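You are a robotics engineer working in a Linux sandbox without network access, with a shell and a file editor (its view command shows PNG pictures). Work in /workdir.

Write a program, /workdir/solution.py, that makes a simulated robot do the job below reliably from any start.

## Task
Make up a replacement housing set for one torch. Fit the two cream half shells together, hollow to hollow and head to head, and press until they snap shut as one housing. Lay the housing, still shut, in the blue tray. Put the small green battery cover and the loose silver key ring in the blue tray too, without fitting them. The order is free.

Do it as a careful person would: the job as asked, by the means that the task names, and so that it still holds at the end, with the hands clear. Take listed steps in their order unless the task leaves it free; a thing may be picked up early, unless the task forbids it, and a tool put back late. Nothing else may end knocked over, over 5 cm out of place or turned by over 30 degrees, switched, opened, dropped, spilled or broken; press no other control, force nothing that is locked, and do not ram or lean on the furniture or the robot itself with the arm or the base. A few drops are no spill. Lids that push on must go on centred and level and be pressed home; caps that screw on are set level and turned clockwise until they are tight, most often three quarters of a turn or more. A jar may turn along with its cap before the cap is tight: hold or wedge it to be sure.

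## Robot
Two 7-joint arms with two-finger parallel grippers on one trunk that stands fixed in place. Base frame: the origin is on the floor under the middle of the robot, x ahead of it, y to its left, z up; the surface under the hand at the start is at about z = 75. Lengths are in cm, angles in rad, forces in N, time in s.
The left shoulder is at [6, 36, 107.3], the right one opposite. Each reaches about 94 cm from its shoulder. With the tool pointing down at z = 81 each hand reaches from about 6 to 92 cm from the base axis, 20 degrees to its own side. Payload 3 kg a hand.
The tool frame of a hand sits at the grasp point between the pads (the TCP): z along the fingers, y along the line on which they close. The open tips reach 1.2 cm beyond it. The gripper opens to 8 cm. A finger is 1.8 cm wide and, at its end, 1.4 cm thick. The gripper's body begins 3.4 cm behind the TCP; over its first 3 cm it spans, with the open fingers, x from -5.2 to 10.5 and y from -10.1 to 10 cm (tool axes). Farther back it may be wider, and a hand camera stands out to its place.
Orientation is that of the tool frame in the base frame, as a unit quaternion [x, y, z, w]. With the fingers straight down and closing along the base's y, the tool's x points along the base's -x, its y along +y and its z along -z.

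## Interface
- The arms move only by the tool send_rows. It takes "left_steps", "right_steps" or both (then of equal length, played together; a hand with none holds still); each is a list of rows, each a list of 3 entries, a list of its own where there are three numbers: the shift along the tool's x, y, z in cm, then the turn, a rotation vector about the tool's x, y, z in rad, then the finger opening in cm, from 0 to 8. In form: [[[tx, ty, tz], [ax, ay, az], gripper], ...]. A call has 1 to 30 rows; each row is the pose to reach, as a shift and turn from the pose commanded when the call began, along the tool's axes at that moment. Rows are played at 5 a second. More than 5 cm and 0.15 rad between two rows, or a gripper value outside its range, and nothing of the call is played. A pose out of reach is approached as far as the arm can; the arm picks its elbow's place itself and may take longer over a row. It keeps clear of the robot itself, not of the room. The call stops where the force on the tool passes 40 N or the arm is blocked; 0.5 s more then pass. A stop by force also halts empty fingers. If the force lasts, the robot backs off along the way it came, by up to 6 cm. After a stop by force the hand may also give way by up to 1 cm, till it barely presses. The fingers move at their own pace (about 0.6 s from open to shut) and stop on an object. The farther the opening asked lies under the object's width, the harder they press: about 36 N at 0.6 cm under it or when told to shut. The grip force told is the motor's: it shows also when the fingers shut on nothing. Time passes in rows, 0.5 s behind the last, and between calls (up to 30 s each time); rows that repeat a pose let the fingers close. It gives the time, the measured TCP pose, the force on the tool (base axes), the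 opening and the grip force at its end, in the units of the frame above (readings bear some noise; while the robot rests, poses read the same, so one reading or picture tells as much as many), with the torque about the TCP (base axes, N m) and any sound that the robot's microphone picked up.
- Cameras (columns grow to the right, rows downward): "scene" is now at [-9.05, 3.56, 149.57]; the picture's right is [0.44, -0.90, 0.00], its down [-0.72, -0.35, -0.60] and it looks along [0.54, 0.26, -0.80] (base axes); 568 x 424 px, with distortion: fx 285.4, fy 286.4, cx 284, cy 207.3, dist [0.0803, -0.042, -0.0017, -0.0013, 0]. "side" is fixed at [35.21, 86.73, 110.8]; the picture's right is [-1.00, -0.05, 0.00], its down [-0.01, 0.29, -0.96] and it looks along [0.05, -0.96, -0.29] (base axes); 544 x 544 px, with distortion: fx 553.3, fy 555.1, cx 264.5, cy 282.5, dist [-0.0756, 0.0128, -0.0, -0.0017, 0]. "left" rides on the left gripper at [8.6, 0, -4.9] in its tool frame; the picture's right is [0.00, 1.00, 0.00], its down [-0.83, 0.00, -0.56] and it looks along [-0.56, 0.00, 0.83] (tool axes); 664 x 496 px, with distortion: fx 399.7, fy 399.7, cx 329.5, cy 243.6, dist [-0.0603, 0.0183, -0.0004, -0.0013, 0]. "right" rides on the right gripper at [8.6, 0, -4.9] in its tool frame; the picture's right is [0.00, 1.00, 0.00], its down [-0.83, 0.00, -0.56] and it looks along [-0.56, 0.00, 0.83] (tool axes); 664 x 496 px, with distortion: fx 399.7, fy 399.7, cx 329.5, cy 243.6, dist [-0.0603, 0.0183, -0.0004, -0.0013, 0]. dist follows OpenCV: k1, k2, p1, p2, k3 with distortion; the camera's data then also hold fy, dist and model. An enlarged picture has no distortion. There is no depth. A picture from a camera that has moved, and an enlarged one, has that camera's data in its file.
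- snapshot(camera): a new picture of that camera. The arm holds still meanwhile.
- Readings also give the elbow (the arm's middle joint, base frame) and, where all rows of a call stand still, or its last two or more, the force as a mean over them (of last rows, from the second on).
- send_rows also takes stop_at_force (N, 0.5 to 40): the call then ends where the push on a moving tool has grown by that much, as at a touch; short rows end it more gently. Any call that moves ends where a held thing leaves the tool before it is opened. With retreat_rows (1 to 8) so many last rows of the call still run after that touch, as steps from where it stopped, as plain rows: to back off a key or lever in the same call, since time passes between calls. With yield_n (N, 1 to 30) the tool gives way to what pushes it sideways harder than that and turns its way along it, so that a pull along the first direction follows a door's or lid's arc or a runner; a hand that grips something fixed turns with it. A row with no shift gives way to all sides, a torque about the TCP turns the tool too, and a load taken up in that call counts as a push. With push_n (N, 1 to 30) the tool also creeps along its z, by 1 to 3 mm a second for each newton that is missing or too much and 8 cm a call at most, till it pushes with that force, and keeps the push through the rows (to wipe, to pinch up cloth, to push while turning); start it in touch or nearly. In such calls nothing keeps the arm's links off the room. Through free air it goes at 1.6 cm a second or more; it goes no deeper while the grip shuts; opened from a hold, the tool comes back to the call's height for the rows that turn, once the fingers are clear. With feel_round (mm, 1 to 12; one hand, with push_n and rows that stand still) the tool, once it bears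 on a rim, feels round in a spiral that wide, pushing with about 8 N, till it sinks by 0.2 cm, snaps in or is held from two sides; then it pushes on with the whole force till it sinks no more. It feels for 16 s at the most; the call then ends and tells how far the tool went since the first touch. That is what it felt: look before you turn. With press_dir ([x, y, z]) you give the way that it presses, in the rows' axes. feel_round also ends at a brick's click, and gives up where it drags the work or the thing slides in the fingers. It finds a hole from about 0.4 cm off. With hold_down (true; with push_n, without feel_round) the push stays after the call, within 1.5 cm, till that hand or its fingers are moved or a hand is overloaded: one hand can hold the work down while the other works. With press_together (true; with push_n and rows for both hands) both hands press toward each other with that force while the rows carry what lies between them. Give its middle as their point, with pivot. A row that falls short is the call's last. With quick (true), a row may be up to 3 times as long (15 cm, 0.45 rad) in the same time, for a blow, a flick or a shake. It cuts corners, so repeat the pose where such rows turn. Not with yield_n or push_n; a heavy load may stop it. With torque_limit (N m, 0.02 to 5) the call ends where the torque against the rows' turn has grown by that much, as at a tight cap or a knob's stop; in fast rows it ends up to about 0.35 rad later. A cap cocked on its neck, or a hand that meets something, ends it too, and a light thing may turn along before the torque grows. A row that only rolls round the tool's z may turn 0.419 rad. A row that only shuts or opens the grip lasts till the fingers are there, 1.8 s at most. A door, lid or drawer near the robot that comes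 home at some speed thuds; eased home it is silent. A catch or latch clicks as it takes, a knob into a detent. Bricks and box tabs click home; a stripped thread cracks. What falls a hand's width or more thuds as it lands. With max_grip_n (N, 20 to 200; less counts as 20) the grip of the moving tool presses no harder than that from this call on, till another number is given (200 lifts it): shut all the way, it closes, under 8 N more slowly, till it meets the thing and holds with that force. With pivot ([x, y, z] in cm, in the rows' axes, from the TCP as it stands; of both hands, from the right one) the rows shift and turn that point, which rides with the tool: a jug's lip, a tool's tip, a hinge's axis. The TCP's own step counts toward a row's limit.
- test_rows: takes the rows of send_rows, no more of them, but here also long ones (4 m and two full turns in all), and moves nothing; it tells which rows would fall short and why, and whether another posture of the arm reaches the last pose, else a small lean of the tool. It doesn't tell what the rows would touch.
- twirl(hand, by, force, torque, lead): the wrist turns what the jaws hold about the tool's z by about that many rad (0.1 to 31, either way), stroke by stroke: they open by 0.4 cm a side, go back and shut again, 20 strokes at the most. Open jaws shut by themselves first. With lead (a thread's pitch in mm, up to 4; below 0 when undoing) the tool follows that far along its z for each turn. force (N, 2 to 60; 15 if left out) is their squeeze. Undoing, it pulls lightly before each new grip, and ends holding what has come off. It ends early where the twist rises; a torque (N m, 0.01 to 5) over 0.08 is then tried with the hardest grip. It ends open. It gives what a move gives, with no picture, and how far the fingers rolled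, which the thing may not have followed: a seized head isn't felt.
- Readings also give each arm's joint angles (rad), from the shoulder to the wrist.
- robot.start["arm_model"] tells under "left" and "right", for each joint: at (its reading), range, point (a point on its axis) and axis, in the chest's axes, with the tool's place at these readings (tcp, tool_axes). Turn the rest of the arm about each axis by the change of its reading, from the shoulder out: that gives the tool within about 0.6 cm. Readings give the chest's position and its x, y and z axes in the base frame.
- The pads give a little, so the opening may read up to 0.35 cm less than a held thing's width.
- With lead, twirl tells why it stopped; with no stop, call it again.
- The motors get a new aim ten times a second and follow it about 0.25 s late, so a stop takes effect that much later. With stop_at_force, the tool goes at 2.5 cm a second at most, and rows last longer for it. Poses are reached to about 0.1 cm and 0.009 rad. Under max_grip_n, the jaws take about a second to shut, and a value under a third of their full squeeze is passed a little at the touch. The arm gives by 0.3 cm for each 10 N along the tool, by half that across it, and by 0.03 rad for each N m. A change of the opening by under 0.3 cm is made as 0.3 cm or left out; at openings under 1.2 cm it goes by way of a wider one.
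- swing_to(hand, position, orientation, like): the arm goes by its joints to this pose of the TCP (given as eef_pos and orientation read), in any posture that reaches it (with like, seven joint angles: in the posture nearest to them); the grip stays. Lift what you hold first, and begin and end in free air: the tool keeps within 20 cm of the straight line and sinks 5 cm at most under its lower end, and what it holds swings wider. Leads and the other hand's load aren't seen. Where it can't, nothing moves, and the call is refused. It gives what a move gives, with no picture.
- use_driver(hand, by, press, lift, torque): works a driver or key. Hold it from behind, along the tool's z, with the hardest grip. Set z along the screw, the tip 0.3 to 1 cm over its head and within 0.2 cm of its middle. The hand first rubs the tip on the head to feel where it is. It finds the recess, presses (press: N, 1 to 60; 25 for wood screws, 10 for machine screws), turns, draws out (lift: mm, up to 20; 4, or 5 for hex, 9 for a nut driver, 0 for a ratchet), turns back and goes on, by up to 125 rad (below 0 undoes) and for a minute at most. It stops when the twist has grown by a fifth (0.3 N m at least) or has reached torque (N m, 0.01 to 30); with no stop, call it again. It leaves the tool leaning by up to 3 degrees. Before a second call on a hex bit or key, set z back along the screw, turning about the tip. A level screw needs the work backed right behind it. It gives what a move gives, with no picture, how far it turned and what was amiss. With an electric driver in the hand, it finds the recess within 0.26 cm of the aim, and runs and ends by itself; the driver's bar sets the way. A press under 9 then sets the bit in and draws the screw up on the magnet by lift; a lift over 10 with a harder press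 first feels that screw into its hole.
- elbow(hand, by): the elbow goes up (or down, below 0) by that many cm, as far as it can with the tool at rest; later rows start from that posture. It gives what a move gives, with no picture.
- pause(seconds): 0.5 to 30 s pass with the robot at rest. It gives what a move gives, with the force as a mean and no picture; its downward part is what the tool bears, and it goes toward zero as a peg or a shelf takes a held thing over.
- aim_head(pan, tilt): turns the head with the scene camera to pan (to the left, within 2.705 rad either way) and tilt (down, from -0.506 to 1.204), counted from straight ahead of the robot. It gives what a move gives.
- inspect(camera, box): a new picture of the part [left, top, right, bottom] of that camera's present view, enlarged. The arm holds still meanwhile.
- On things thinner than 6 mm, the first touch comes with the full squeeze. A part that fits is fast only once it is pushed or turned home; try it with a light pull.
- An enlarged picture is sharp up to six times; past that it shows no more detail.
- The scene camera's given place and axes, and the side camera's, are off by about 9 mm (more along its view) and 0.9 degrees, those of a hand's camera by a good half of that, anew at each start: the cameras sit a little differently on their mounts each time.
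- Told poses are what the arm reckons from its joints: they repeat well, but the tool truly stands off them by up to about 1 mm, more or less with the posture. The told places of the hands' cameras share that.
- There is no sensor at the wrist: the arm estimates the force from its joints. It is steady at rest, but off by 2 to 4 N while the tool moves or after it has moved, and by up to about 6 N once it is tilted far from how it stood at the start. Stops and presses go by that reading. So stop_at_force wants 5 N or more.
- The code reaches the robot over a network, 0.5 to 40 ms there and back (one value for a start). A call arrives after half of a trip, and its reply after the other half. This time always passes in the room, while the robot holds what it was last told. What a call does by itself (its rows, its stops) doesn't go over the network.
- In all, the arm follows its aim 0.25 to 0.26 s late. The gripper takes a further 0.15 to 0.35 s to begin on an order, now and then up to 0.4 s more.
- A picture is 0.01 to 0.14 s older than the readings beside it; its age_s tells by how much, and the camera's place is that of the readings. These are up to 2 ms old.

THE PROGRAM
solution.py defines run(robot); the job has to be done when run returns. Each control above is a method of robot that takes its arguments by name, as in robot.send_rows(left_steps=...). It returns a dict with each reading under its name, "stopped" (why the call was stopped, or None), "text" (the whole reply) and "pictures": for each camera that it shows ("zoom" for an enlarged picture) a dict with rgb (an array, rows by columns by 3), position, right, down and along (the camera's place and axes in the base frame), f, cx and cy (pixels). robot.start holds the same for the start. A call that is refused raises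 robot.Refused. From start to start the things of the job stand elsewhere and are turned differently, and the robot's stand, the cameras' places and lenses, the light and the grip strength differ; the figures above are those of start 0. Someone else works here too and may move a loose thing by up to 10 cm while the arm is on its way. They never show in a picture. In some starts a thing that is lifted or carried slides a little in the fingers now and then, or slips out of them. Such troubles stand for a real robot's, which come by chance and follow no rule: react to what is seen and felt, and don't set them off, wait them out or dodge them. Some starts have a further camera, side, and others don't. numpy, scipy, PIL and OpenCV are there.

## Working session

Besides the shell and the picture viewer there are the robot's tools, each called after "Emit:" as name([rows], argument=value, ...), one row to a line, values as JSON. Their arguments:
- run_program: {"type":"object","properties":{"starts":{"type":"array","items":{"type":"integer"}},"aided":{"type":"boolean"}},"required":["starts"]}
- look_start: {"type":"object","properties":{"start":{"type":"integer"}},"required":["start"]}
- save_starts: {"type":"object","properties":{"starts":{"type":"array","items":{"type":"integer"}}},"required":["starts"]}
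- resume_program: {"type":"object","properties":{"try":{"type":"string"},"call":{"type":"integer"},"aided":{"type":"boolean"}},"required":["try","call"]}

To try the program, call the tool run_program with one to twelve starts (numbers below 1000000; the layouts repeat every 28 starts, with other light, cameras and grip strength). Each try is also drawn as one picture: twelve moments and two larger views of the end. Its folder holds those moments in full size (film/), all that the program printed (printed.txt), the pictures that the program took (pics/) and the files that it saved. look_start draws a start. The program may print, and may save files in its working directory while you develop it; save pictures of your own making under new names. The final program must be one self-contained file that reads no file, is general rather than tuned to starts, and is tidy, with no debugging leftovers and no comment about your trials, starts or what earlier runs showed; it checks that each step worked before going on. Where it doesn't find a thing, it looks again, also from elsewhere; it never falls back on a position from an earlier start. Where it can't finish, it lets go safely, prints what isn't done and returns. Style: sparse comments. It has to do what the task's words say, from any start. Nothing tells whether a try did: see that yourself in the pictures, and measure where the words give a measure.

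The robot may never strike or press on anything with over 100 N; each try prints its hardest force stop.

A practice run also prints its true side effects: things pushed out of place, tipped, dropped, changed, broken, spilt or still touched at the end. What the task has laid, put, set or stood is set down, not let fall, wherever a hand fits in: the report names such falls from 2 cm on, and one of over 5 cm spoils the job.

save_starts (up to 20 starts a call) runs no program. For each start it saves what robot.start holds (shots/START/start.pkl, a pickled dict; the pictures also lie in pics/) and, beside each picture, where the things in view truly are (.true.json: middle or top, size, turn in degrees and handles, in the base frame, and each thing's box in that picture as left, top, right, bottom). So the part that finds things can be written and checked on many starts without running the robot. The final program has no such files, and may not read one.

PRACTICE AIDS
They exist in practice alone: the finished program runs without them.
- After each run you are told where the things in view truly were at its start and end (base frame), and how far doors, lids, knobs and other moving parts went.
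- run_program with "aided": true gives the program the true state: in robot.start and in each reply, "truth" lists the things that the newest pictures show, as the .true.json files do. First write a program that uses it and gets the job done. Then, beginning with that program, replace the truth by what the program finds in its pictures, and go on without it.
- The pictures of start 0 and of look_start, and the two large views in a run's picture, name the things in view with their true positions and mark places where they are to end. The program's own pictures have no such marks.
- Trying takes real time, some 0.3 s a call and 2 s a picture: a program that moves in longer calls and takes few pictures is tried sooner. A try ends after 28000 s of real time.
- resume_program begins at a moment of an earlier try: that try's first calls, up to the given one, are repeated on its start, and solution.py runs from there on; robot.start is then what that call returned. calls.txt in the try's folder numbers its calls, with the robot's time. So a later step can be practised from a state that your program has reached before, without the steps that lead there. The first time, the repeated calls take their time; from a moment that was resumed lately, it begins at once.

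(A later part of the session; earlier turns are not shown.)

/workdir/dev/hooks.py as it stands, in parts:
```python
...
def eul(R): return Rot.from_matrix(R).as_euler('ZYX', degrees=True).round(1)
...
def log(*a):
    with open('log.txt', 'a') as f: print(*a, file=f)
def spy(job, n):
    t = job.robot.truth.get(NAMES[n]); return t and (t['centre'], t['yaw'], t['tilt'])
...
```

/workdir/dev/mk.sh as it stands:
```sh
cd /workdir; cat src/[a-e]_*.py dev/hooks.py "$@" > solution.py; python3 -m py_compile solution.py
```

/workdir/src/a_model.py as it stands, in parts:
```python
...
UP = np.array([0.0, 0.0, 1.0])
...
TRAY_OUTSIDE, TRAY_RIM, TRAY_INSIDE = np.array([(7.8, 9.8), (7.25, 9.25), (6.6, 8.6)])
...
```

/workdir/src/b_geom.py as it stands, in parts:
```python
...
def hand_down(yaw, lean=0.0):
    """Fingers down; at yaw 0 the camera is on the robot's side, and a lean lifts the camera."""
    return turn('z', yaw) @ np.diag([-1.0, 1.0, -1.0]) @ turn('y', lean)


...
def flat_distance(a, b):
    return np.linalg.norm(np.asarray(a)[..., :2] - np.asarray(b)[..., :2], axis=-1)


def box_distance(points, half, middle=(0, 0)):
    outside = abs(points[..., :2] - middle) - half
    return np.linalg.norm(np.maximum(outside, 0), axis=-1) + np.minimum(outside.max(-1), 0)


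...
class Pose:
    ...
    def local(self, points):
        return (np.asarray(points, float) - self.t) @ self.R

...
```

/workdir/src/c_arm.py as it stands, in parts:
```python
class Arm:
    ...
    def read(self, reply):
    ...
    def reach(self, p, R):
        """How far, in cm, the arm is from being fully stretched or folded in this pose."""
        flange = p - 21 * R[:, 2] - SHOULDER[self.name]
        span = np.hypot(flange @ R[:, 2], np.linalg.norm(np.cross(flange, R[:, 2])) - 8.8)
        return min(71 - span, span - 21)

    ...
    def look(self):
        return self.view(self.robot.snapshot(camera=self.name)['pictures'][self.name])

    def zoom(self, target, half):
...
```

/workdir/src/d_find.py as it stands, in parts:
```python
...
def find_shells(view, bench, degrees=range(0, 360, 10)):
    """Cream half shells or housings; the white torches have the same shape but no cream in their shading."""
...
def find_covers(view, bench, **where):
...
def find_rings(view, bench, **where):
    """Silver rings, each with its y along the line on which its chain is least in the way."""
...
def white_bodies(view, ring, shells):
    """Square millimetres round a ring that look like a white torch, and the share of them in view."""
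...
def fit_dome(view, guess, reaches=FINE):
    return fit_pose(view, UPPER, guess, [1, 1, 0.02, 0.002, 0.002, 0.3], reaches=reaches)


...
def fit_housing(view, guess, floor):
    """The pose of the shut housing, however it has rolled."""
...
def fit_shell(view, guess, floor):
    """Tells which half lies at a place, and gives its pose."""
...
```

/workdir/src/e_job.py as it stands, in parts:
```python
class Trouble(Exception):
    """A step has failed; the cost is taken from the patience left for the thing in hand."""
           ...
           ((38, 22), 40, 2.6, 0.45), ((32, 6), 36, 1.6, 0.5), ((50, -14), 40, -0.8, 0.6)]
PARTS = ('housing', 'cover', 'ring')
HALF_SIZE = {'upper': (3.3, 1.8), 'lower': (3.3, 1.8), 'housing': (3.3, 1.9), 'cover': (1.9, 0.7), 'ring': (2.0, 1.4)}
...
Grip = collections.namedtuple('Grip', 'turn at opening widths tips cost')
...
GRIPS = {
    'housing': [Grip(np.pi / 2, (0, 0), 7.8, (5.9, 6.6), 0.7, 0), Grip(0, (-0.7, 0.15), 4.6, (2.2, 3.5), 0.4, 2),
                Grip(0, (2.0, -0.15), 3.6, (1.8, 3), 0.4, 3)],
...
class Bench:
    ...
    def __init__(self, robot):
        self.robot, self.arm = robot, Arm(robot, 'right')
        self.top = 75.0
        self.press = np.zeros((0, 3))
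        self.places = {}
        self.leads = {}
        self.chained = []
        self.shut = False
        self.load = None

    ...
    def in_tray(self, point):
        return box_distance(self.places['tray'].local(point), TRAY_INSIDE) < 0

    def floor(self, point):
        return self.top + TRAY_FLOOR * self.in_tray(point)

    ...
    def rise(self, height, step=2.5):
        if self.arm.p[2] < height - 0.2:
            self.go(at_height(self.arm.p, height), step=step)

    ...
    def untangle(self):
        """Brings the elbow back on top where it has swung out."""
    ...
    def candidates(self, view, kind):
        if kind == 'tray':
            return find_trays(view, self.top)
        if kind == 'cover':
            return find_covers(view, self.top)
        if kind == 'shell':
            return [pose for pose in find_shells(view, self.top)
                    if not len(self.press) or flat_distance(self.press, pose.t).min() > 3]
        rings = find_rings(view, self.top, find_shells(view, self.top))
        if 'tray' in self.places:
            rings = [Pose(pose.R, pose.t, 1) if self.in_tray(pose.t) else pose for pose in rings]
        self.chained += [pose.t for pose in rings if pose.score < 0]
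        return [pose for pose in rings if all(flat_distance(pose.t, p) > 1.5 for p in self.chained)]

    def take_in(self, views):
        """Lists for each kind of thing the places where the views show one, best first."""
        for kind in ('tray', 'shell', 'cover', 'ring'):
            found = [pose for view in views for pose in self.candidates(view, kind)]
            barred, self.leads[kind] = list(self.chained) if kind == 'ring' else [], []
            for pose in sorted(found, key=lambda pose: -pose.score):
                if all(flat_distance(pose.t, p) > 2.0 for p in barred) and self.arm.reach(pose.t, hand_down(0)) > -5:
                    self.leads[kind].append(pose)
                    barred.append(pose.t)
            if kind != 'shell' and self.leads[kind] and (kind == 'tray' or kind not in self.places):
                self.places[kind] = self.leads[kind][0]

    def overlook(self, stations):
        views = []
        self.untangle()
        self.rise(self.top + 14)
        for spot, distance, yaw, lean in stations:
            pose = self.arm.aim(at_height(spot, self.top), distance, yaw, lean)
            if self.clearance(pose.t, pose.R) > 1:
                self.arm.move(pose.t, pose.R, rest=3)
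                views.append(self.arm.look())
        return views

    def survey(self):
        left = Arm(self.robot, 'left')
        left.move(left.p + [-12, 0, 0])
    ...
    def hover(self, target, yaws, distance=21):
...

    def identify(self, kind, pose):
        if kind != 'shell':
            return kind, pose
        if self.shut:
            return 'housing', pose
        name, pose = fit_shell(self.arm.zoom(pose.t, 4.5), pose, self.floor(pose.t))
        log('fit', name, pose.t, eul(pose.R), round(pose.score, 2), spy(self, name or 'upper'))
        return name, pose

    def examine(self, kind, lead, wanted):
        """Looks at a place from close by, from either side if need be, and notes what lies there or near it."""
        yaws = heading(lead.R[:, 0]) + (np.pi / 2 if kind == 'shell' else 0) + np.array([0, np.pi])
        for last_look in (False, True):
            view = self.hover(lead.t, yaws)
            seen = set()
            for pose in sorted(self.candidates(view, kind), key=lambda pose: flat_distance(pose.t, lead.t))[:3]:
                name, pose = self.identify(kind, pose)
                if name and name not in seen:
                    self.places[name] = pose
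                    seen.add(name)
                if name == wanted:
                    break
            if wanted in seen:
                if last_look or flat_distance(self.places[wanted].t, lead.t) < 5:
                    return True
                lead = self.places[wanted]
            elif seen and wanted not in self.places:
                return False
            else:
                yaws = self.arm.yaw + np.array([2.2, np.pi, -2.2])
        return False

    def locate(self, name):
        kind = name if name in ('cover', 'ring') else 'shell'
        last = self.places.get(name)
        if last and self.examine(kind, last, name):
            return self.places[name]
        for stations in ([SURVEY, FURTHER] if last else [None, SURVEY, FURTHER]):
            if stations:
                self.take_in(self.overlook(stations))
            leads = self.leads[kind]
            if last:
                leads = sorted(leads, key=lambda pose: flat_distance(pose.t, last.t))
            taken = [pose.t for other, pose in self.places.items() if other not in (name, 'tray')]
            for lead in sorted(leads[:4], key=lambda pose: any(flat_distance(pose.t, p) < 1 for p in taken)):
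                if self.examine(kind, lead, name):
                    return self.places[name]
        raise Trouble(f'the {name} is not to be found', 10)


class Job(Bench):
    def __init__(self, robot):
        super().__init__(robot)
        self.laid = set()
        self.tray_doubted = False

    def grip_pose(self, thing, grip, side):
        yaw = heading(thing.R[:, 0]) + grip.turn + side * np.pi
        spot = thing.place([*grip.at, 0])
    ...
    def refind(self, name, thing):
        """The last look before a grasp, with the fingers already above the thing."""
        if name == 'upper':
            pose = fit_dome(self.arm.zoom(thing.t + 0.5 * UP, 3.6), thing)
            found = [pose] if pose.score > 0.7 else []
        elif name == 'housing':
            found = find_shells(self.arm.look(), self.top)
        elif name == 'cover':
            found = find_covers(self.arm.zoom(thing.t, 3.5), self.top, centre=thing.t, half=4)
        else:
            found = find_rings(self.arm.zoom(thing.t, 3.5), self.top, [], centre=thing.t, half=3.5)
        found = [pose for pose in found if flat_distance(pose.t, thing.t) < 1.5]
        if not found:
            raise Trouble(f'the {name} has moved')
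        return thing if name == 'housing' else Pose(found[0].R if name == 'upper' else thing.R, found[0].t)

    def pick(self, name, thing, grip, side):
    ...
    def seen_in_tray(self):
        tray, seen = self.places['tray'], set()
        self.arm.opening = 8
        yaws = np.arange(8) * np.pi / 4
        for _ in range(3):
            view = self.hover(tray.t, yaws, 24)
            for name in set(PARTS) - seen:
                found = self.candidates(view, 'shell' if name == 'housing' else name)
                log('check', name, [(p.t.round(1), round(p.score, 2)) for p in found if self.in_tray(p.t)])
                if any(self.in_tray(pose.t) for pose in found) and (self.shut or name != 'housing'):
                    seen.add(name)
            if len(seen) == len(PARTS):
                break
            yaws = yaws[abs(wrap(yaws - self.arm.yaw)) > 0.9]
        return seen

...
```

View /workdir/dev/m.png

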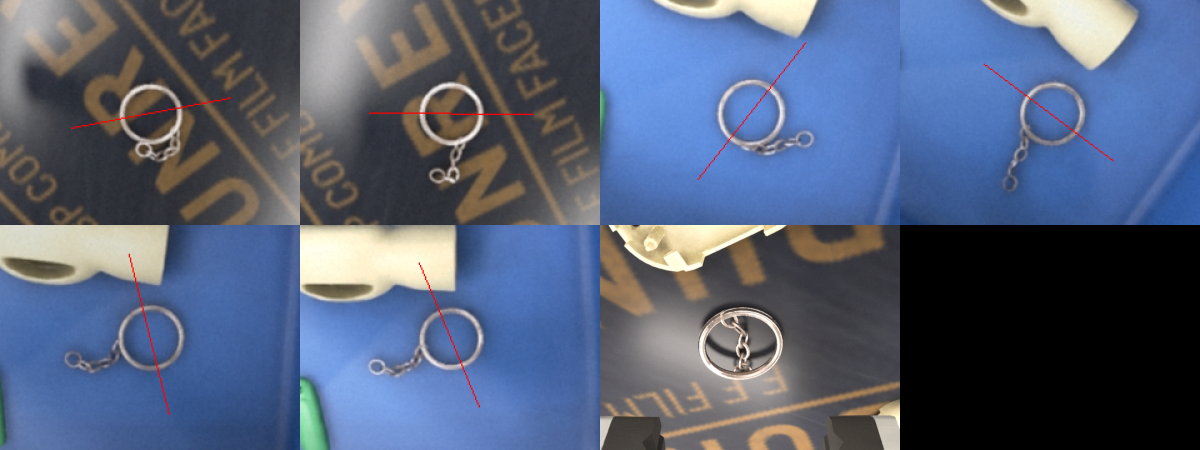

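```bash
cd /workdir; python3 - <<'EOF'
p='src/e_job.py'; s=open(p).read()
def rep(a,b):
    global s
    assert s.count(a)==1,(s.count(a),a); s=s.replace(a,b)
rep("        self.chained = []\n","")
a=s.index("        if kind == 'shell':\n            return [pose for pose in find_shells"); b=s.index("    def overlook(")
s=s[:a]+'''        if kind == 'shell':
            return [pose for pose in find_shells(view, self.top + 0.8 * self.shut)
                    if not len(self.press) or flat_distance(self.press, pose.t).min() > 3]
        rings = find_rings(view, self.top)
        for ring in rings:
            marks, share = self.torch_marks(view, ring)
            ring.score -= 0.5 if marks.sum() > 150 else 0.25 * (share < 0.9)
        return rings

    def torch_marks(self, view, ring):
        shells = [pose for name, pose in self.places.items() if name in ('upper', 'lower', 'housing')]
        marks, share = white_bodies(view, ring, shells)
        return marks & (not self.in_tray(ring.t)), share

    def hangs_on_torch(self, view, ring):
        """Gloss on the bench moves with the camera; a torch stays where it is."""
        marks = self.torch_marks(view, ring)[0]
        if marks.sum() > 100:
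            marks &= self.torch_marks(self.hover(ring.t, self.arm.yaw + OTHER_SIDES), ring)[0]
        log('marks', ring.t, marks.sum())
        return marks.sum() > 100

    def take_in(self, views):
        """Lists for each kind of thing the places where the views show one, best first."""
        for kind in ('tray', 'shell', 'cover', 'ring'):
            found = [pose for view in views for pose in self.candidates(view, kind)]
            leads = self.leads[kind] = []
            for pose in sorted(found, key=lambda pose: -pose.score):
                if all(flat_distance(pose.t, lead.t) > 2.0 for lead in leads) and self.arm.reach(pose.t, hand_down(0)) > -5:
                    leads.append(pose)
            if kind != 'shell' and leads and (kind == 'tray' or kind not in self.places):
                self.places[kind] = leads[0]

'''+s[b:]
rep("        return box_distance(self.places['tray'].local(point), TRAY_INSIDE) < 0","        return 'tray' in self.places and box_distance(self.places['tray'].local(point), TRAY_INSIDE) < 0")
rep('''    def identify(self, kind, pose):
        if kind != 'shell':
            return kind, pose
        if self.shut:
            return 'housing', pose
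        name, pose = fit_shell(self.arm.zoom(pose.t, 4.5), pose, self.floor(pose.t))
''','''    def identify(self, view, kind, pose):
        if kind != 'shell':
            return None if kind == 'ring' and self.hangs_on_torch(view, pose) else kind, pose
        close = self.arm.zoom(pose.t, 4.5)
        if self.shut:
            fit = fit_housing(close, pose, self.floor(pose.t))
            log('housing', fit.t, eul(fit.R), round(fit.score, 2), spy(self, 'housing'))
            return 'housing', fit if fit.score > 0.6 else pose
        name, pose = fit_shell(close, pose, self.floor(pose.t))
''')
rep("name, pose = self.identify(kind, pose)","name, pose = self.identify(view, kind, pose)")
rep("yaws = self.arm.yaw + np.array([2.2, np.pi, -2.2])","yaws = self.arm.yaw + OTHER_SIDES")
rep("PARTS = (","OTHER_SIDES = np.array([2.2, np.pi, -2.2])\nPARTS = (")
rep('''            leads = self.leads[kind]
            if last:
                leads = sorted(leads, key=lambda pose: flat_distance(pose.t, last.t))
            taken = [pose.t for other, pose in self.places.items() if other not in (name, 'tray')]
            for lead in sorted(leads[:4], key=lambda pose: any(flat_distance(pose.t, p) < 1 for p in taken)):
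''','''            taken = [pose.t for other, pose in self.places.items() if other not in (name, 'tray')]

            def promise(lead):
                known = any(flat_distance(lead.t, p) < 1 for p in taken)
                return lead.score - known - (0.01 * flat_distance(lead.t, last.t) if last else 0)

            for lead in sorted(self.leads[kind][:4], key=promise, reverse=True):
''')
rep('''        if name == 'upper':
            pose = fit_dome(self.arm.zoom(thing.t + 0.5 * UP, 3.6), thing)
            found = [pose] if pose.score > 0.7 else []
        elif name == 'housing':
            found = find_shells(self.arm.look(), self.top)
        elif name == 'cover':
            found = find_covers(self.arm.zoom(thing.t, 3.5), self.top, centre=thing.t, half=4)
        else:
            found = find_rings(self.arm.zoom(thing.t, 3.5), self.top, [], centre=thing.t, half=3.5)
        found = [pose for pose in found if flat_distance(pose.t, thing.t) < 1.5]
        if not found:
            raise Trouble(f'the {name} has moved')
        return thing if name == 'housing' else Pose(found[0].R if name == 'upper' else thing.R, found[0].t)
''','''        view, floor = self.arm.zoom(thing.t + 0.5 * UP * (name == 'upper'), 3.6), self.floor(thing.t)
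        if name in ('upper', 'housing'):
            fit = fit_dome(view, thing) if name == 'upper' else fit_housing(view, thing, floor)
            found = [fit] if fit.score > 0.7 and fit.R[:, 0] @ thing.R[:, 0] > 0.9 else []
        else:
            find = find_covers if name == 'cover' else find_rings
            found = [Pose(thing.R, pose.t) for pose in find(view, floor, centre=thing.t, half=4)]
        for pose in found:
            if flat_distance(pose.t, thing.t) < 1.5:
                return pose
        if self.missed is not None and flat_distance(self.missed, thing.t) < 0.6:
            return thing
        self.missed = thing.t
        raise Trouble(f'the {name} is not seen where it lay')
''')
rep("        self.tray_doubted = False\n\n    def grip_pose","        self.tray_doubted = False\n        self.missed = None\n\n    def grip_pose")
rep("Grip(np.pi / 2, (0, 0), 7.8,","Grip(np.pi / 2, (-0.03, -0.15), 7.8,")
rep('''        self.untangle()
        self.rise(self.top + 9)
        poses''','''        self.untangle()
        self.arm.opening = 8
        self.rise(self.top + 9)
        poses''')
rep('''        self.arm.opening = 8
        yaws = np.arange(8)''','''        yaws = np.arange(8)''')
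open(p,'w').write(s)
EOF
sh dev/mk.sh; grep -n "opening = " src/e_job.py
```

```text
191:        self.arm.opening = 8
285:        arm.opening = 0
317:        arm.opening = grip.opening
469:        arm.opening = SIDE_GRIPS[0].opening
```

Emit:
run_program(starts=[1,3,4,5,7,8,10,12,13,14], aided=true)

```text
start 1: the program ran to its end; ended at 240 s after 133 calls; force stops 0; side effects: none; picture: runs/030_start1/film.png
truly, at the start (base frame, cm): lower shell middle [57.3, -21.2, 75.7], turned 10.0 degrees; blue parts tray top [44.5, 22.3, 75.3], turned 171.0 degrees; battery cover middle [72.6, -0.9, 75.2], turned -176.0 degrees; blue parts tray middle [44.5, 22.3, 77.0], turned 171.0 degrees; key ring middle [62.9, 2.2, 75.1], turned 80.0 degrees; press lever middle [73.9, 31.2, 100.2], turned to -0.0 degrees (shut 0.0, open 100.0); press ram middle [79.0, 27.0, 91.0], slid to -0.0 (shut 0.0, open 5.2); light module middle [78.1, -21.9, 75.5], turned -96.0 degrees; light module middle [78.4, -16.1, 75.7], turned -131.0 degrees; light module middle [82.0, -25.9, 75.5], turned -80.0 degrees; light module middle [82.3, -20.5, 75.7], turned 59.0 degrees; torch middle [77.8, -40.2, 76.2], turned 64.0 degrees; light module middle [81.6, -17.7, 75.7], turned -106.0 degrees; screw jar middle [66.0, 46.0, 78.0], turned 90.0 degrees; light module middle [86.5, -22.5, 75.7], turned -95.0 degrees; light module middle [86.3, -18.7, 75.7], turned -144.0 degrees
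truly, at the end (base frame, cm): lower shell middle [41.5, 25.0, 76.1], turned 81.0 degrees; blue parts tray top [44.5, 22.3, 75.3], turned 171.0 degrees; battery cover middle [45.9, 19.1, 75.6], turned 170.0 degrees; blue parts tray middle [44.5, 22.3, 77.0], turned 171.0 degrees; key ring middle [48.2, 24.8, 75.5], turned -135.0 degrees; mating upper half middle [41.1, 25.1, 77.2], turned 81.0 degrees; press lever middle [73.9, 31.2, 100.2], turned to -0.0 degrees (shut 0.0, open 100.0); steel parts dish middle [50.0, 52.0, 76.7], turned 90.0 degrees; press ram middle [79.0, 27.0, 91.0], slid to -0.0 (shut 0.0, open 5.2); screw jar middle [66.0, 46.0, 78.0], turned 90.0 degrees; torch middle [74.0, 42.0, 76.2], turned 159.0 degrees; pliers middle [49.9, 63.8, 75.8], turned -180.0 degrees
truly, parts that move: press lever turns from 0 (shut) to 100 (open) degrees: -0 at the start, -0 to -0 on the way, -0 at the end; press ram slides from 0 (shut) to 52 (open) mm: -0 at the start, -0 to -0 on the way, -0 at the end; torch button slides from 0 (shut) to 1 (open) mm: -0 at the start, -0 to -0 on the way, -0 at the end; tuck box lid turns from 0 (shut) to 150 (open) degrees: -0 at the start, -0 to -0 on the way, -0 at the end; module switch slides from 0 (shut) to 0 (open) mm: -0 at the start, -0 to -0 on the way, -0 at the end

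start 3: the program ran to its end; ended at 189 s after 116 calls; force stops 0; side effects: none; picture: runs/030_start3/film.png
truly, at the start (base frame, cm): lower shell middle [48.8, -24.6, 75.7], turned 133.0 degrees; blue parts tray top [43.7, 8.8, 75.3], turned -159.0 degrees; battery cover middle [64.1, -7.2, 75.2], turned -121.0 degrees; blue parts tray middle [43.7, 8.8, 77.0], turned -159.0 degrees; key ring middle [69.2, -8.4, 75.1], turned 42.0 degrees; press lever middle [73.9, 26.2, 100.2], turned to -0.0 degrees (shut 0.0, open 100.0); press ram middle [79.0, 22.0, 91.0], slid to -0.0 (shut 0.0, open 5.2); mating upper half middle [57.8, -3.0, 75.7], turned 90.0 degrees; light module middle [78.1, -26.9, 75.5], turned -96.0 degrees; torch button middle [73.0, 36.3, 76.4], slid to -0.0 (shut 0.0, open 0.1); light module middle [78.4, -21.1, 75.7], turned -131.0 degrees; screw jar middle [66.0, 41.0, 78.0], turned 90.0 degrees; torch middle [74.0, 37.0, 76.2], turned 159.0 degrees; light module middle [82.3, -25.5, 75.7], turned 59.0 degrees; light module middle [82.0, -30.9, 75.5], turned -80.0 degrees; torch middle [77.8, -45.2, 76.2], turned 64.0 degrees
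truly, at the end (base frame, cm): lower shell middle [46.9, 8.0, 76.1], turned 111.0 degrees; blue parts tray top [43.8, 8.9, 75.3], turned -159.0 degrees; battery cover middle [41.6, 12.1, 75.6], turned -70.0 degrees; blue parts tray middle [43.8, 8.9, 77.0], turned -159.0 degrees; key ring middle [41.8, 5.0, 75.5], turned 76.0 degrees; mating upper half middle [46.5, 7.9, 77.2], turned 111.0 degrees; press lever middle [73.9, 26.2, 100.2], turned to -0.0 degrees (shut 0.0, open 100.0); press ram middle [79.0, 22.0, 91.0], slid to -0.0 (shut 0.0, open 5.2); steel parts dish middle [50.0, 47.0, 76.7], turned 90.0 degrees; screw jar middle [66.0, 41.0, 78.0], turned 90.0 degrees; pliers middle [49.9, 58.8, 75.8], turned -180.0 degrees; torch button middle [73.0, 36.3, 76.4], slid to -0.0 (shut 0.0, open 0.1); torch middle [74.0, 37.0, 76.2], turned 159.0 degrees
truly, parts that move: press lever turns from 0 (shut) to 100 (open) degrees: -0 at the start, -0 to -0 on the way, -0 at the end; press ram slides from 0 (shut) to 52 (open) mm: -0 at the start, -0 to -0 on the way, -0 at the end; torch button slides from 0 (shut) to 1 (open) mm: -0 at the start, -0 to -0 on the way, -0 at the end; module switch slides from 0 (shut) to 0 (open) mm: -0 at the start, -0 to -0 on the way, -0 at the end
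Trying again: stopped in row 3 (right hand): the held thing left the tool; the commanded pose is now the measured one

start 4: the program ran to its end; ended at 211 s after 129 calls; force stops 1, the hardest at 40 N; side effects: none; picture: runs/030_start4/film.png
truly, at the start (base frame, cm): lower shell middle [32.5, -0.9, 75.7], turned -61.0 degrees; blue parts tray top [43.8, 13.5, 75.3], turned 98.0 degrees; battery cover middle [55.6, -13.2, 75.2], turned -49.0 degrees; blue parts tray middle [43.8, 13.5, 77.0], turned 98.0 degrees; key ring middle [54.3, -26.3, 75.1], turned -47.0 degrees; press lever middle [63.9, 26.2, 100.2], turned to -0.0 degrees (shut 0.0, open 100.0); press ram middle [69.0, 22.0, 91.0], slid to -0.0 (shut 0.0, open 5.2); light module middle [68.1, -26.9, 75.5], turned -96.0 degrees; light module middle [68.4, -21.1, 75.7], turned -131.0 degrees; torch button middle [63.0, 36.3, 76.4], slid to -0.0 (shut 0.0, open 0.1); mating upper half middle [47.8, -3.0, 75.7], turned 90.0 degrees; torch middle [64.0, 37.0, 76.2], turned 159.0 degrees; screw jar middle [56.0, 41.0, 78.0], turned 90.0 degrees; light module middle [71.6, -22.7, 75.7], turned -106.0 degrees; light module middle [72.3, -25.5, 75.7], turned 59.0 degrees; light module middle [72.0, -30.9, 75.5], turned -80.0 degrees
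truly, at the end (base frame, cm): lower shell middle [43.5, 16.8, 76.1], turned 8.0 degrees; blue parts tray top [43.8, 13.5, 75.3], turned 98.0 degrees; battery cover middle [48.3, 11.4, 75.6], turned -83.0 degrees; blue parts tray middle [43.8, 13.5, 77.0], turned 98.0 degrees; key ring middle [42.2, 10.1, 75.5], turned -29.0 degrees; mating upper half middle [43.4, 17.2, 77.2], turned 8.0 degrees; press lever middle [63.9, 26.2, 100.2], turned to -0.0 degrees (shut 0.0, open 100.0); press ram middle [69.0, 22.0, 91.0], slid to -0.0 (shut 0.0, open 5.2); screw jar middle [56.0, 41.0, 78.0], turned 90.0 degrees; torch button middle [63.0, 36.3, 76.4], slid to -0.0 (shut 0.0, open 0.1); torch middle [64.0, 37.0, 76.2], turned 159.0 degrees; steel parts dish middle [40.0, 47.0, 76.7], turned 90.0 degrees; pliers middle [39.9, 58.8, 75.8], turned -180.0 degrees; light module middle [68.4, -21.1, 75.7], turned -131.0 degrees
truly, parts that move: press lever turns from 0 (shut) to 100 (open) degrees: -0 at the start, -0 to -0 on the way, -0 at the end; press ram slides from 0 (shut) to 52 (open) mm: -0 at the start, -0 to -0 on the way, -0 at the end; torch button slides from 0 (shut) to 1 (open) mm: -0 at the start, -0 to -0 on the way, -0 at the end; tester power slider slides from 0 (shut) to 10 (open) mm: 0 at the start, 0 to 0 on the way, 0 at the end; module switch slides from 0 (shut) to 0 (open) mm: -0 at the start, -0 to -0 on the way, -0 at the end
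Trying again: the cover is not held
Trying again: the cover is not held

start 5: the program ran to its end; ended at 171 s after 98 calls; force stops 0; side effects: none; picture: runs/030_start5/film.png
truly, at the start (base frame, cm): lower shell middle [42.5, -36.4, 75.7], turned 54.0 degrees; blue parts tray top [49.9, 16.7, 75.3], turned 41.0 degrees; battery cover middle [60.9, -8.8, 75.2], turned 75.0 degrees; blue parts tray middle [49.9, 16.7, 77.0], turned 41.0 degrees; key ring middle [64.2, -20.2, 75.1], turned -120.0 degrees; press lever middle [68.9, 26.2, 100.2], turned to -0.0 degrees (shut 0.0, open 100.0); press ram middle [74.0, 22.0, 91.0], slid to -0.0 (shut 0.0, open 5.2); screw jar middle [61.0, 41.0, 78.0], turned 90.0 degrees; torch button middle [68.0, 36.3, 76.4], slid to -0.0 (shut 0.0, open 0.1); torch middle [69.0, 37.0, 76.2], turned 159.0 degrees; mating upper half middle [52.8, -3.0, 75.7], turned 90.0 degrees; light module middle [73.1, -26.9, 75.5], turned -96.0 degrees; steel parts dish middle [45.0, 47.0, 76.7], turned 90.0 degrees; torch middle [72.8, -45.2, 76.2], turned 64.0 degrees; light module middle [73.4, -21.1, 75.7], turned -131.0 degrees; light module middle [77.0, -30.9, 75.5], turned -80.0 degrees
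truly, at the end (base frame, cm): lower shell middle [48.3, 12.9, 76.1], turned 131.0 degrees; blue parts tray top [50.0, 16.7, 75.3], turned 41.0 degrees; battery cover middle [48.9, 21.1, 75.6], turned 131.0 degrees; blue parts tray middle [50.0, 16.7, 77.0], turned 41.0 degrees; key ring middle [52.6, 16.4, 75.5], turned -99.0 degrees; mating upper half middle [48.0, 12.6, 77.2], turned 131.0 degrees; press lever middle [68.9, 26.2, 100.2], turned to -0.0 degrees (shut 0.0, open 100.0); press ram middle [74.0, 22.0, 91.0], slid to -0.0 (shut 0.0, open 5.2); screw jar middle [61.0, 41.0, 78.0], turned 90.0 degrees; torch button middle [68.0, 36.3, 76.4], slid to -0.0 (shut 0.0, open 0.1); torch middle [69.0, 37.0, 76.2], turned 159.0 degrees; steel parts dish middle [45.0, 47.0, 76.7], turned 90.0 degrees; pliers middle [44.9, 58.8, 75.8], turned -180.0 degrees; light tester middle [91.0, 37.0, 78.1], turned 90.0 degrees
truly, parts that move: press lever turns from 0 (shut) to 100 (open) degrees: -0 at the start, -0 to -0 on the way, -0 at the end; press ram slides from 0 (shut) to 52 (open) mm: -0 at the start, -0 to -0 on the way, -0 at the end; torch button slides from 0 (shut) to 1 (open) mm: -0 at the start, -0 to -0 on the way, -0 at the end; module switch slides from 0 (shut) to 0 (open) mm: -0 at the start, -0 to -0 on the way, -0 at the end

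start 7: the program ran to its end; ended at 170 s after 101 calls; force stops 0; side effects: none; picture: runs/030_start7/film.png
truly, at the start (base frame, cm): lower shell middle [47.9, -11.0, 75.7], turned 13.0 degrees; blue parts tray top [47.0, 16.1, 75.3], turned 135.0 degrees; battery cover middle [69.2, -9.3, 75.2], turned -138.0 degrees; blue parts tray middle [47.0, 16.1, 77.0], turned 135.0 degrees; key ring middle [68.1, -22.5, 75.1], turned -165.0 degrees; press lever middle [73.9, 21.2, 100.2], turned to -0.0 degrees (shut 0.0, open 100.0); press ram middle [79.0, 17.0, 91.0], slid to -0.0 (shut 0.0, open 5.2); screw jar middle [66.0, 36.0, 78.0], turned 90.0 degrees; mating upper half middle [57.8, -8.0, 75.7], turned 90.0 degrees; torch button middle [73.0, 31.2, 76.4], slid to -0.0 (shut 0.0, open 0.1); steel parts dish middle [50.0, 42.0, 76.7], turned 90.0 degrees; torch middle [74.0, 32.0, 76.2], turned 159.0 degrees; light module middle [78.4, -26.1, 75.7], turned -131.0 degrees; light module middle [78.1, -32.0, 75.5], turned -96.0 degrees; light module middle [81.6, -27.7, 75.7], turned -106.0 degrees; light module middle [82.3, -30.5, 75.7], turned 59.0 degrees
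truly, at the end (base frame, cm): lower shell middle [48.2, 12.4, 76.1], turned 46.0 degrees; blue parts tray top [47.0, 16.1, 75.3], turned 135.0 degrees; battery cover middle [47.7, 19.9, 75.6], turned -46.0 degrees; blue parts tray middle [47.0, 16.1, 77.0], turned 135.0 degrees; key ring middle [43.5, 15.7, 75.5], turned -170.0 degrees; mating upper half middle [47.8, 12.7, 77.2], turned 46.0 degrees; press lever middle [73.9, 21.2, 100.2], turned to -0.0 degrees (shut 0.0, open 100.0); steel parts dish middle [50.0, 42.0, 76.7], turned 90.0 degrees; screw jar middle [66.0, 36.0, 78.0], turned 90.0 degrees; press ram middle [79.0, 17.0, 91.0], slid to -0.0 (shut 0.0, open 5.2); torch button middle [73.0, 31.2, 76.4], slid to -0.0 (shut 0.0, open 0.1); torch middle [74.0, 32.0, 76.2], turned 159.0 degrees; pliers middle [49.9, 53.8, 75.8], turned 180.0 degrees
truly, parts that move: press lever turns from 0 (shut) to 100 (open) degrees: -0 at the start, -0 to -0 on the way, -0 at the end; press ram slides from 0 (shut) to 52 (open) mm: -0 at the start, -0 to -0 on the way, -0 at the end; torch button slides from 0 (shut) to 1 (open) mm: -0 at the start, -0 to -0 on the way, -0 at the end

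start 8: the program ran to its end; ended at 240 s after 154 calls; force stops 0; side effects: none; picture: runs/030_start8/film.png
truly, at the start (base frame, cm): lower shell middle [34.9, -20.2, 75.7], turned 59.0 degrees; blue parts tray top [40.5, 24.1, 75.3], turned 76.0 degrees; battery cover middle [64.9, -10.0, 75.2], turned -140.0 degrees; blue parts tray middle [40.5, 24.1, 77.0], turned 76.0 degrees; key ring middle [64.0, -23.2, 75.1], turned 138.0 degrees; press lever middle [68.9, 21.2, 100.2], turned to -0.0 degrees (shut 0.0, open 100.0); press ram middle [74.0, 17.0, 91.0], slid to -0.0 (shut 0.0, open 5.2); screw jar middle [61.0, 36.0, 78.0], turned 90.0 degrees; torch button middle [68.0, 31.3, 76.4], slid to -0.0 (shut 0.0, open 0.1); torch middle [69.0, 32.0, 76.2], turned 159.0 degrees; steel parts dish middle [45.0, 42.0, 76.7], turned 90.0 degrees; mating upper half middle [52.8, -8.0, 75.7], turned 90.0 degrees; tester power slider middle [85.3, 34.9, 81.7], slid to 0.0 (shut 0.0, open 1.0); light module middle [73.4, -26.1, 75.7], turned -131.0 degrees; kitchen scale middle [71.0, 49.0, 75.9], turned 90.0 degrees; light module middle [73.1, -31.9, 75.5], turned -96.0 degrees
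truly, at the end (base frame, cm): lower shell middle [40.4, 20.6, 76.1], turned 166.0 degrees; blue parts tray top [40.5, 24.1, 75.3], turned 76.0 degrees; battery cover middle [37.1, 27.2, 75.6], turned -104.0 degrees; blue parts tray middle [40.5, 24.1, 77.0], turned 76.0 degrees; key ring middle [44.1, 26.3, 75.5], turned 131.0 degrees; mating upper half middle [40.4, 20.5, 77.3], turned 166.0 degrees; steel parts dish middle [45.0, 42.0, 76.7], turned 90.0 degrees; screw jar middle [61.0, 36.0, 78.0], turned 90.0 degrees; press lever middle [68.9, 21.2, 100.2], turned to -0.0 degrees (shut 0.0, open 100.0); torch button middle [68.0, 31.3, 76.4], slid to -0.0 (shut 0.0, open 0.1); torch middle [69.0, 32.0, 76.2], turned 159.0 degrees; press ram middle [74.0, 17.0, 91.0], slid to -0.0 (shut 0.0, open 5.2); pliers middle [44.9, 53.8, 75.8], turned -180.0 degrees; kitchen scale middle [71.0, 49.0, 75.9], turned 90.0 degrees
truly, parts that move: press lever turns from 0 (shut) to 100 (open) degrees: -0 at the start, -0 to -0 on the way, -0 at the end; press ram slides from 0 (shut) to 52 (open) mm: -0 at the start, -0 to -0 on the way, -0 at the end; torch button slides from 0 (shut) to 1 (open) mm: -0 at the start, -0 to -0 on the way, -0 at the end; tester power slider slides from 0 (shut) to 10 (open) mm: 0 at the start, 0 to 0 on the way, 0 at the end; module switch slides from 0 (shut) to 0 (open) mm: -0 at the start, -0 to -0 on the way, -0 at the end
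Trying again: stopped in row 7 (right hand): the held thing left the tool; the commanded pose is now the measured one
Trying again: stopped in row 2 (right hand): the held thing left the tool; the commanded pose is now the measured one
Trying again: the cover is not held

start 10: the program ran to its end; ended at 440 s after 254 calls; force stops 1, the hardest at 40 N; side effects: none; picture: runs/030_start10/film.png
truly, at the start (base frame, cm): lower shell middle [57.7, -27.4, 75.7], turned 104.0 degrees; blue parts tray top [55.0, 23.5, 75.3], turned -119.0 degrees; battery cover middle [65.8, -11.5, 75.2], turned 2.0 degrees; blue parts tray middle [55.0, 23.5, 77.0], turned -119.0 degrees; key ring middle [73.4, -11.8, 75.1], turned 145.0 degrees; press lever middle [73.9, 31.2, 100.2], turned to -0.0 degrees (shut 0.0, open 100.0); press ram middle [79.0, 27.0, 91.0], slid to -0.0 (shut 0.0, open 5.2); torch middle [77.8, -40.2, 76.2], turned 64.0 degrees; light module middle [78.1, -22.0, 75.5], turned -96.0 degrees; light module middle [82.0, -25.9, 75.5], turned -80.0 degrees; light module middle [78.4, -16.1, 75.7], turned -131.0 degrees; torch middle [79.6, -46.4, 76.2], turned 54.0 degrees; light module middle [82.3, -20.5, 75.7], turned 59.0 degrees; screw jar middle [66.0, 46.0, 78.0], turned 90.0 degrees; light module middle [81.6, -17.7, 75.7], turned -106.0 degrees; torch middle [84.6, -43.0, 76.2], turned -70.0 degrees
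truly, at the end (base frame, cm): lower shell middle [56.3, 20.4, 76.1], turned -29.0 degrees; blue parts tray top [55.0, 23.5, 75.3], turned -119.0 degrees; battery cover middle [56.4, 25.5, 75.6], turned 140.0 degrees; blue parts tray middle [55.0, 23.5, 77.0], turned -119.0 degrees; key ring middle [49.3, 22.8, 75.5], turned -20.0 degrees; mating upper half middle [56.5, 20.9, 77.2], turned -29.0 degrees; press lever middle [73.9, 31.2, 100.2], turned to -0.0 degrees (shut 0.0, open 100.0); press ram middle [79.0, 27.0, 91.0], slid to -0.0 (shut 0.0, open 5.2); screw jar middle [66.0, 46.0, 78.0], turned 90.0 degrees; torch middle [74.0, 42.0, 76.2], turned 159.0 degrees; steel parts dish middle [50.0, 52.0, 76.7], turned 90.0 degrees; tester power slider middle [90.3, 44.9, 81.7], slid to 0.0 (shut 0.0, open 1.0); light tester middle [96.0, 42.0, 78.1], turned 90.0 degrees; kitchen scale middle [76.0, 59.0, 75.9], turned 90.0 degrees; pliers middle [49.9, 63.8, 75.8], turned 180.0 degrees
truly, parts that move: press lever turns from 0 (shut) to 100 (open) degrees: -0 at the start, -0 to -0 on the way, -0 at the end; press ram slides from 0 (shut) to 52 (open) mm: -0 at the start, -0 to -0 on the way, -0 at the end; torch button slides from 0 (shut) to 1 (open) mm: -0 at the start, -0 to -0 on the way, -0 at the end; tester power slider slides from 0 (shut) to 10 (open) mm: 0 at the start, 0 to 0 on the way, 0 at the end; module switch slides from 0 (shut) to 0 (open) mm: -0 at the start, -0 to -0 on the way, -0 at the end
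Trying again: the upper is not held
Trying again: the upper is not held
Trying again: the upper is not held
Trying again: the upper is not held
Trying again: the upper is not held
Trying again: stopped in row 14 (right hand): the force on the tool changed by as much as was asked; the commanded pose now lies on the row's line, as far along as the tool got
Trying again: the fingers did not reach the bench beside the upper
Trying again: stopped in row 14 (right hand): the force on the tool changed by as much as was asked; the commanded pose now lies on the row's line, as far along as the tool got
Trying again: stopped in row 9 (right hand): the held thing left the tool; the commanded pose is now the measured one
Trying again: stopped in row 10 (right hand): the held thing left the tool; the commanded pose is now the measured one

start 12: the program ran to its end; ended at 229 s after 137 calls; force stops 0; side effects: none; picture: runs/030_start12/film.png
truly, at the start (base frame, cm): lower shell middle [32.6, -16.1, 75.7], turned -26.0 degrees; blue parts tray top [44.5, 15.5, 75.3], turned 7.0 degrees; battery cover middle [55.8, -19.3, 75.2], turned 28.0 degrees; blue parts tray middle [44.5, 15.5, 77.0], turned 7.0 degrees; key ring middle [58.9, -32.0, 75.1], turned 80.0 degrees; press lever middle [63.9, 26.2, 100.2], turned to -0.0 degrees (shut 0.0, open 100.0); press ram middle [69.0, 22.0, 91.0], slid to -0.0 (shut 0.0, open 5.2); mating upper half middle [47.8, -3.0, 75.7], turned 90.0 degrees; light module middle [68.1, -26.9, 75.5], turned -96.0 degrees; light module middle [68.4, -21.1, 75.7], turned -131.0 degrees; torch button middle [63.0, 36.3, 76.4], slid to -0.0 (shut 0.0, open 0.1); light module middle [71.6, -22.7, 75.7], turned -106.0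 degrees; light module middle [72.3, -25.5, 75.7], turned 59.0 degrees; torch middle [64.0, 37.0, 76.2], turned 159.0 degrees; screw jar middle [56.0, 41.0, 78.0], turned 90.0 degrees; light module middle [72.0, -30.9, 75.5], turned -80.0 degrees
truly, at the end (base frame, cm): lower shell middle [47.7, 14.2, 76.1], turned -82.0 degrees; blue parts tray top [44.5, 15.6, 75.3], turned 7.0 degrees; battery cover middle [42.0, 19.5, 75.6], turned 96.0 degrees; blue parts tray middle [44.5, 15.6, 77.0], turned 7.0 degrees; key ring middle [42.3, 12.4, 75.5], turned -156.0 degrees; mating upper half middle [48.2, 14.2, 77.2], turned -82.0 degrees; press lever middle [63.9, 26.2, 100.2], turned to -0.0 degrees (shut 0.0, open 100.0); press ram middle [69.0, 22.0, 91.0], slid to -0.0 (shut 0.0, open 5.2); screw jar middle [56.0, 41.0, 78.0], turned 90.0 degrees; torch button middle [63.0, 36.3, 76.4], slid to -0.0 (shut 0.0, open 0.1); torch middle [64.0, 37.0, 76.2], turned 159.0 degrees; steel parts dish middle [40.0, 47.0, 76.7], turned 90.0 degrees; pliers middle [39.9, 58.8, 75.8], turned -180.0 degrees; tester power slider middle [80.3, 39.9, 81.7], slid to 0.0 (shut 0.0, open 1.0); light tester middle [86.0, 37.0, 78.1], turned 90.0 degrees
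truly, parts that move: press lever turns from 0 (shut) to 100 (open) degrees: -0 at the start, -0 to -0 on the way, -0 at the end; press ram slides from 0 (shut) to 52 (open) mm: -0 at the start, -0 to -0 on the way, -0 at the end; torch button slides from 0 (shut) to 1 (open) mm: -0 at the start, -0 to -0 on the way, -0 at the end; tester power slider slides from 0 (shut) to 10 (open) mm: 0 at the start, 0 to 0 on the way, 0 at the end; module switch slides from 0 (shut) to 0 (open) mm: -0 at the start, -0 to -0 on the way, -0 at the end
Trying again: stopped in row 2 (right hand): the held thing left the tool; the commanded pose is now the measured one
Trying again: stopped in row 5 (right hand): the held thing left the tool; the commanded pose is now the measured one

start 13: the program ran to its end; ended at 164 s after 93 calls; force stops 0; side effects: none; picture: runs/030_start13/film.png
truly, at the start (base frame, cm): lower shell middle [51.2, -18.5, 75.7], turned 134.0 degrees; blue parts tray top [42.7, 24.8, 75.3], turned 88.0 degrees; battery cover middle [68.2, -6.5, 75.2], turned 136.0 degrees; blue parts tray middle [42.7, 24.8, 77.0], turned 88.0 degrees; key ring middle [63.6, -4.5, 75.1], turned -99.0 degrees; press lever middle [68.9, 26.2, 100.2], turned to -0.0 degrees (shut 0.0, open 100.0); press ram middle [74.0, 22.0, 91.0], slid to -0.0 (shut 0.0, open 5.2); light module middle [73.4, -21.1, 75.7], turned -131.0 degrees; light module middle [73.1, -26.9, 75.5], turned -96.0 degrees; light module middle [76.6, -22.7, 75.7], turned -106.0 degrees; screw jar middle [61.0, 41.0, 78.0], turned 90.0 degrees; light module middle [77.3, -25.5, 75.7], turned 59.0 degrees; mating upper half middle [52.8, -3.0, 75.7], turned 90.0 degrees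; light module middle [77.0, -30.9, 75.5], turned -80.0 degrees; light module middle [81.3, -23.7, 75.7], turned -144.0 degrees; torch button middle [68.0, 36.3, 76.4], slid to -0.0 (shut 0.0, open 0.1)
truly, at the end (base frame, cm): lower shell middle [44.9, 21.1, 76.1], turned 179.0 degrees; blue parts tray top [42.7, 24.8, 75.3], turned 88.0 degrees; battery cover middle [38.7, 25.8, 75.6], turned 178.0 degrees; blue parts tray middle [42.7, 24.8, 77.0], turned 88.0 degrees; key ring middle [45.8, 27.4, 75.7], turned -47.0 degrees; mating upper half middle [44.9, 20.7, 77.2], turned 179.0 degrees; steel parts dish middle [45.0, 47.0, 76.7], turned 90.0 degrees; press lever middle [68.9, 26.2, 100.2], turned to -0.0 degrees (shut 0.0, open 100.0); screw jar middle [61.0, 41.0, 78.0], turned 90.0 degrees; press ram middle [74.0, 22.0, 91.0], slid to -0.0 (shut 0.0, open 5.2); torch button middle [68.0, 36.3, 76.4], slid to -0.0 (shut 0.0, open 0.1); torch middle [69.0, 37.0, 76.2], turned 159.0 degrees; pliers middle [44.9, 58.8, 75.8], turned -180.0 degrees; kitchen scale middle [71.0, 54.0, 75.9], turned 90.0 degrees
truly, parts that move: press lever turns from 0 (shut) to 100 (open) degrees: -0 at the start, -0 to -0 on the way, -0 at the end; press ram slides from 0 (shut) to 52 (open) mm: -0 at the start, -0 to -0 on the way, -0 at the end; torch button slides from 0 (shut) to 1 (open) mm: -0 at the start, -0 to -0 on the way, -0 at the end; tester power slider slides from 0 (shut) to 10 (open) mm: 0 at the start, 0 to 0 on the way, 0 at the end; module switch slides from 0 (shut) to 0 (open) mm: -0 at the start, -0 to -0 on the way, -0 at the end

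start 14: the program ran to its end; ended at 347 s after 209 calls; force stops 1, the hardest at 40 N; side effects: none; picture: runs/030_start14/film.png
truly, at the start (base frame, cm): lower shell middle [34.1, -11.4, 75.7], turned 44.0 degrees; blue parts tray top [36.9, 16.0, 75.3], turned -3.0 degrees; battery cover middle [62.9, 2.9, 75.2], turned 141.0 degrees; blue parts tray middle [36.9, 16.0, 77.0], turned -3.0 degrees; key ring middle [61.2, -4.8, 75.1], turned -114.0 degrees; press lever middle [68.9, 31.2, 100.2], turned to -0.0 degrees (shut 0.0, open 100.0); press ram middle [74.0, 27.0, 91.0], slid to -0.0 (shut 0.0, open 5.2); light module middle [73.1, -21.9, 75.5], turned -96.0 degrees; light module middle [73.4, -16.1, 75.7], turned -131.0 degrees; light module middle [77.3, -20.5, 75.7], turned 59.0 degrees; light module middle [77.0, -25.9, 75.5], turned -80.0 degrees; light module middle [76.6, -17.7, 75.7], turned -106.0 degrees; torch middle [72.8, -40.2, 76.2], turned 64.0 degrees; light module middle [81.5, -22.5, 75.7], turned -95.0 degrees; mating upper half middle [52.8, 2.0, 75.7], turned 90.0 degrees; light module middle [81.3, -18.7, 75.7], turned -144.0 degrees
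truly, at the end (base frame, cm): lower shell middle [33.4, 18.1, 76.1], turned 87.0 degrees; blue parts tray top [34.4, 15.6, 75.3], turned -15.0 degrees; battery cover middle [34.8, 11.4, 75.6], turned 75.0 degrees; blue parts tray middle [34.4, 15.6, 77.0], turned -15.0 degrees; key ring middle [39.2, 19.5, 75.5], turned 21.0 degrees; mating upper half middle [32.9, 18.1, 77.2], turned 87.0 degrees; steel parts dish middle [45.0, 52.0, 76.7], turned 90.0 degrees; press lever middle [68.9, 31.2, 100.2], turned to -0.0 degrees (shut 0.0, open 100.0); pliers middle [44.9, 63.8, 75.8], turned -180.0 degrees; press ram middle [74.0, 27.0, 91.0], slid to -0.0 (shut 0.0, open 5.2); screw jar middle [61.0, 46.0, 78.0], turned 90.0 degrees; torch button middle [68.0, 41.3, 76.4], slid to -0.0 (shut 0.0, open 0.1)
truly, parts that move: press lever turns from 0 (shut) to 100 (open) degrees: -0 at the start, -0 to -0 on the way, -0 at the end; press ram slides from 0 (shut) to 52 (open) mm: -0 at the start, -0 to -0 on the way, -0 at the end; torch button slides from 0 (shut) to 1 (open) mm: -0 at the start, -0 to -0 on the way, -0 at the end; module switch slides from 0 (shut) to 0 (open) mm: -0 at the start, -0 to -0 on the way, -0 at the end
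Trying again: the cover is not seen where it lay
Trying again: the cover is not held
Trying again: the cover is not held
Trying again: the tray has moved
Trying again: stopped in row 12 (right hand): the held thing left the tool; the commanded pose is now the measured one
```

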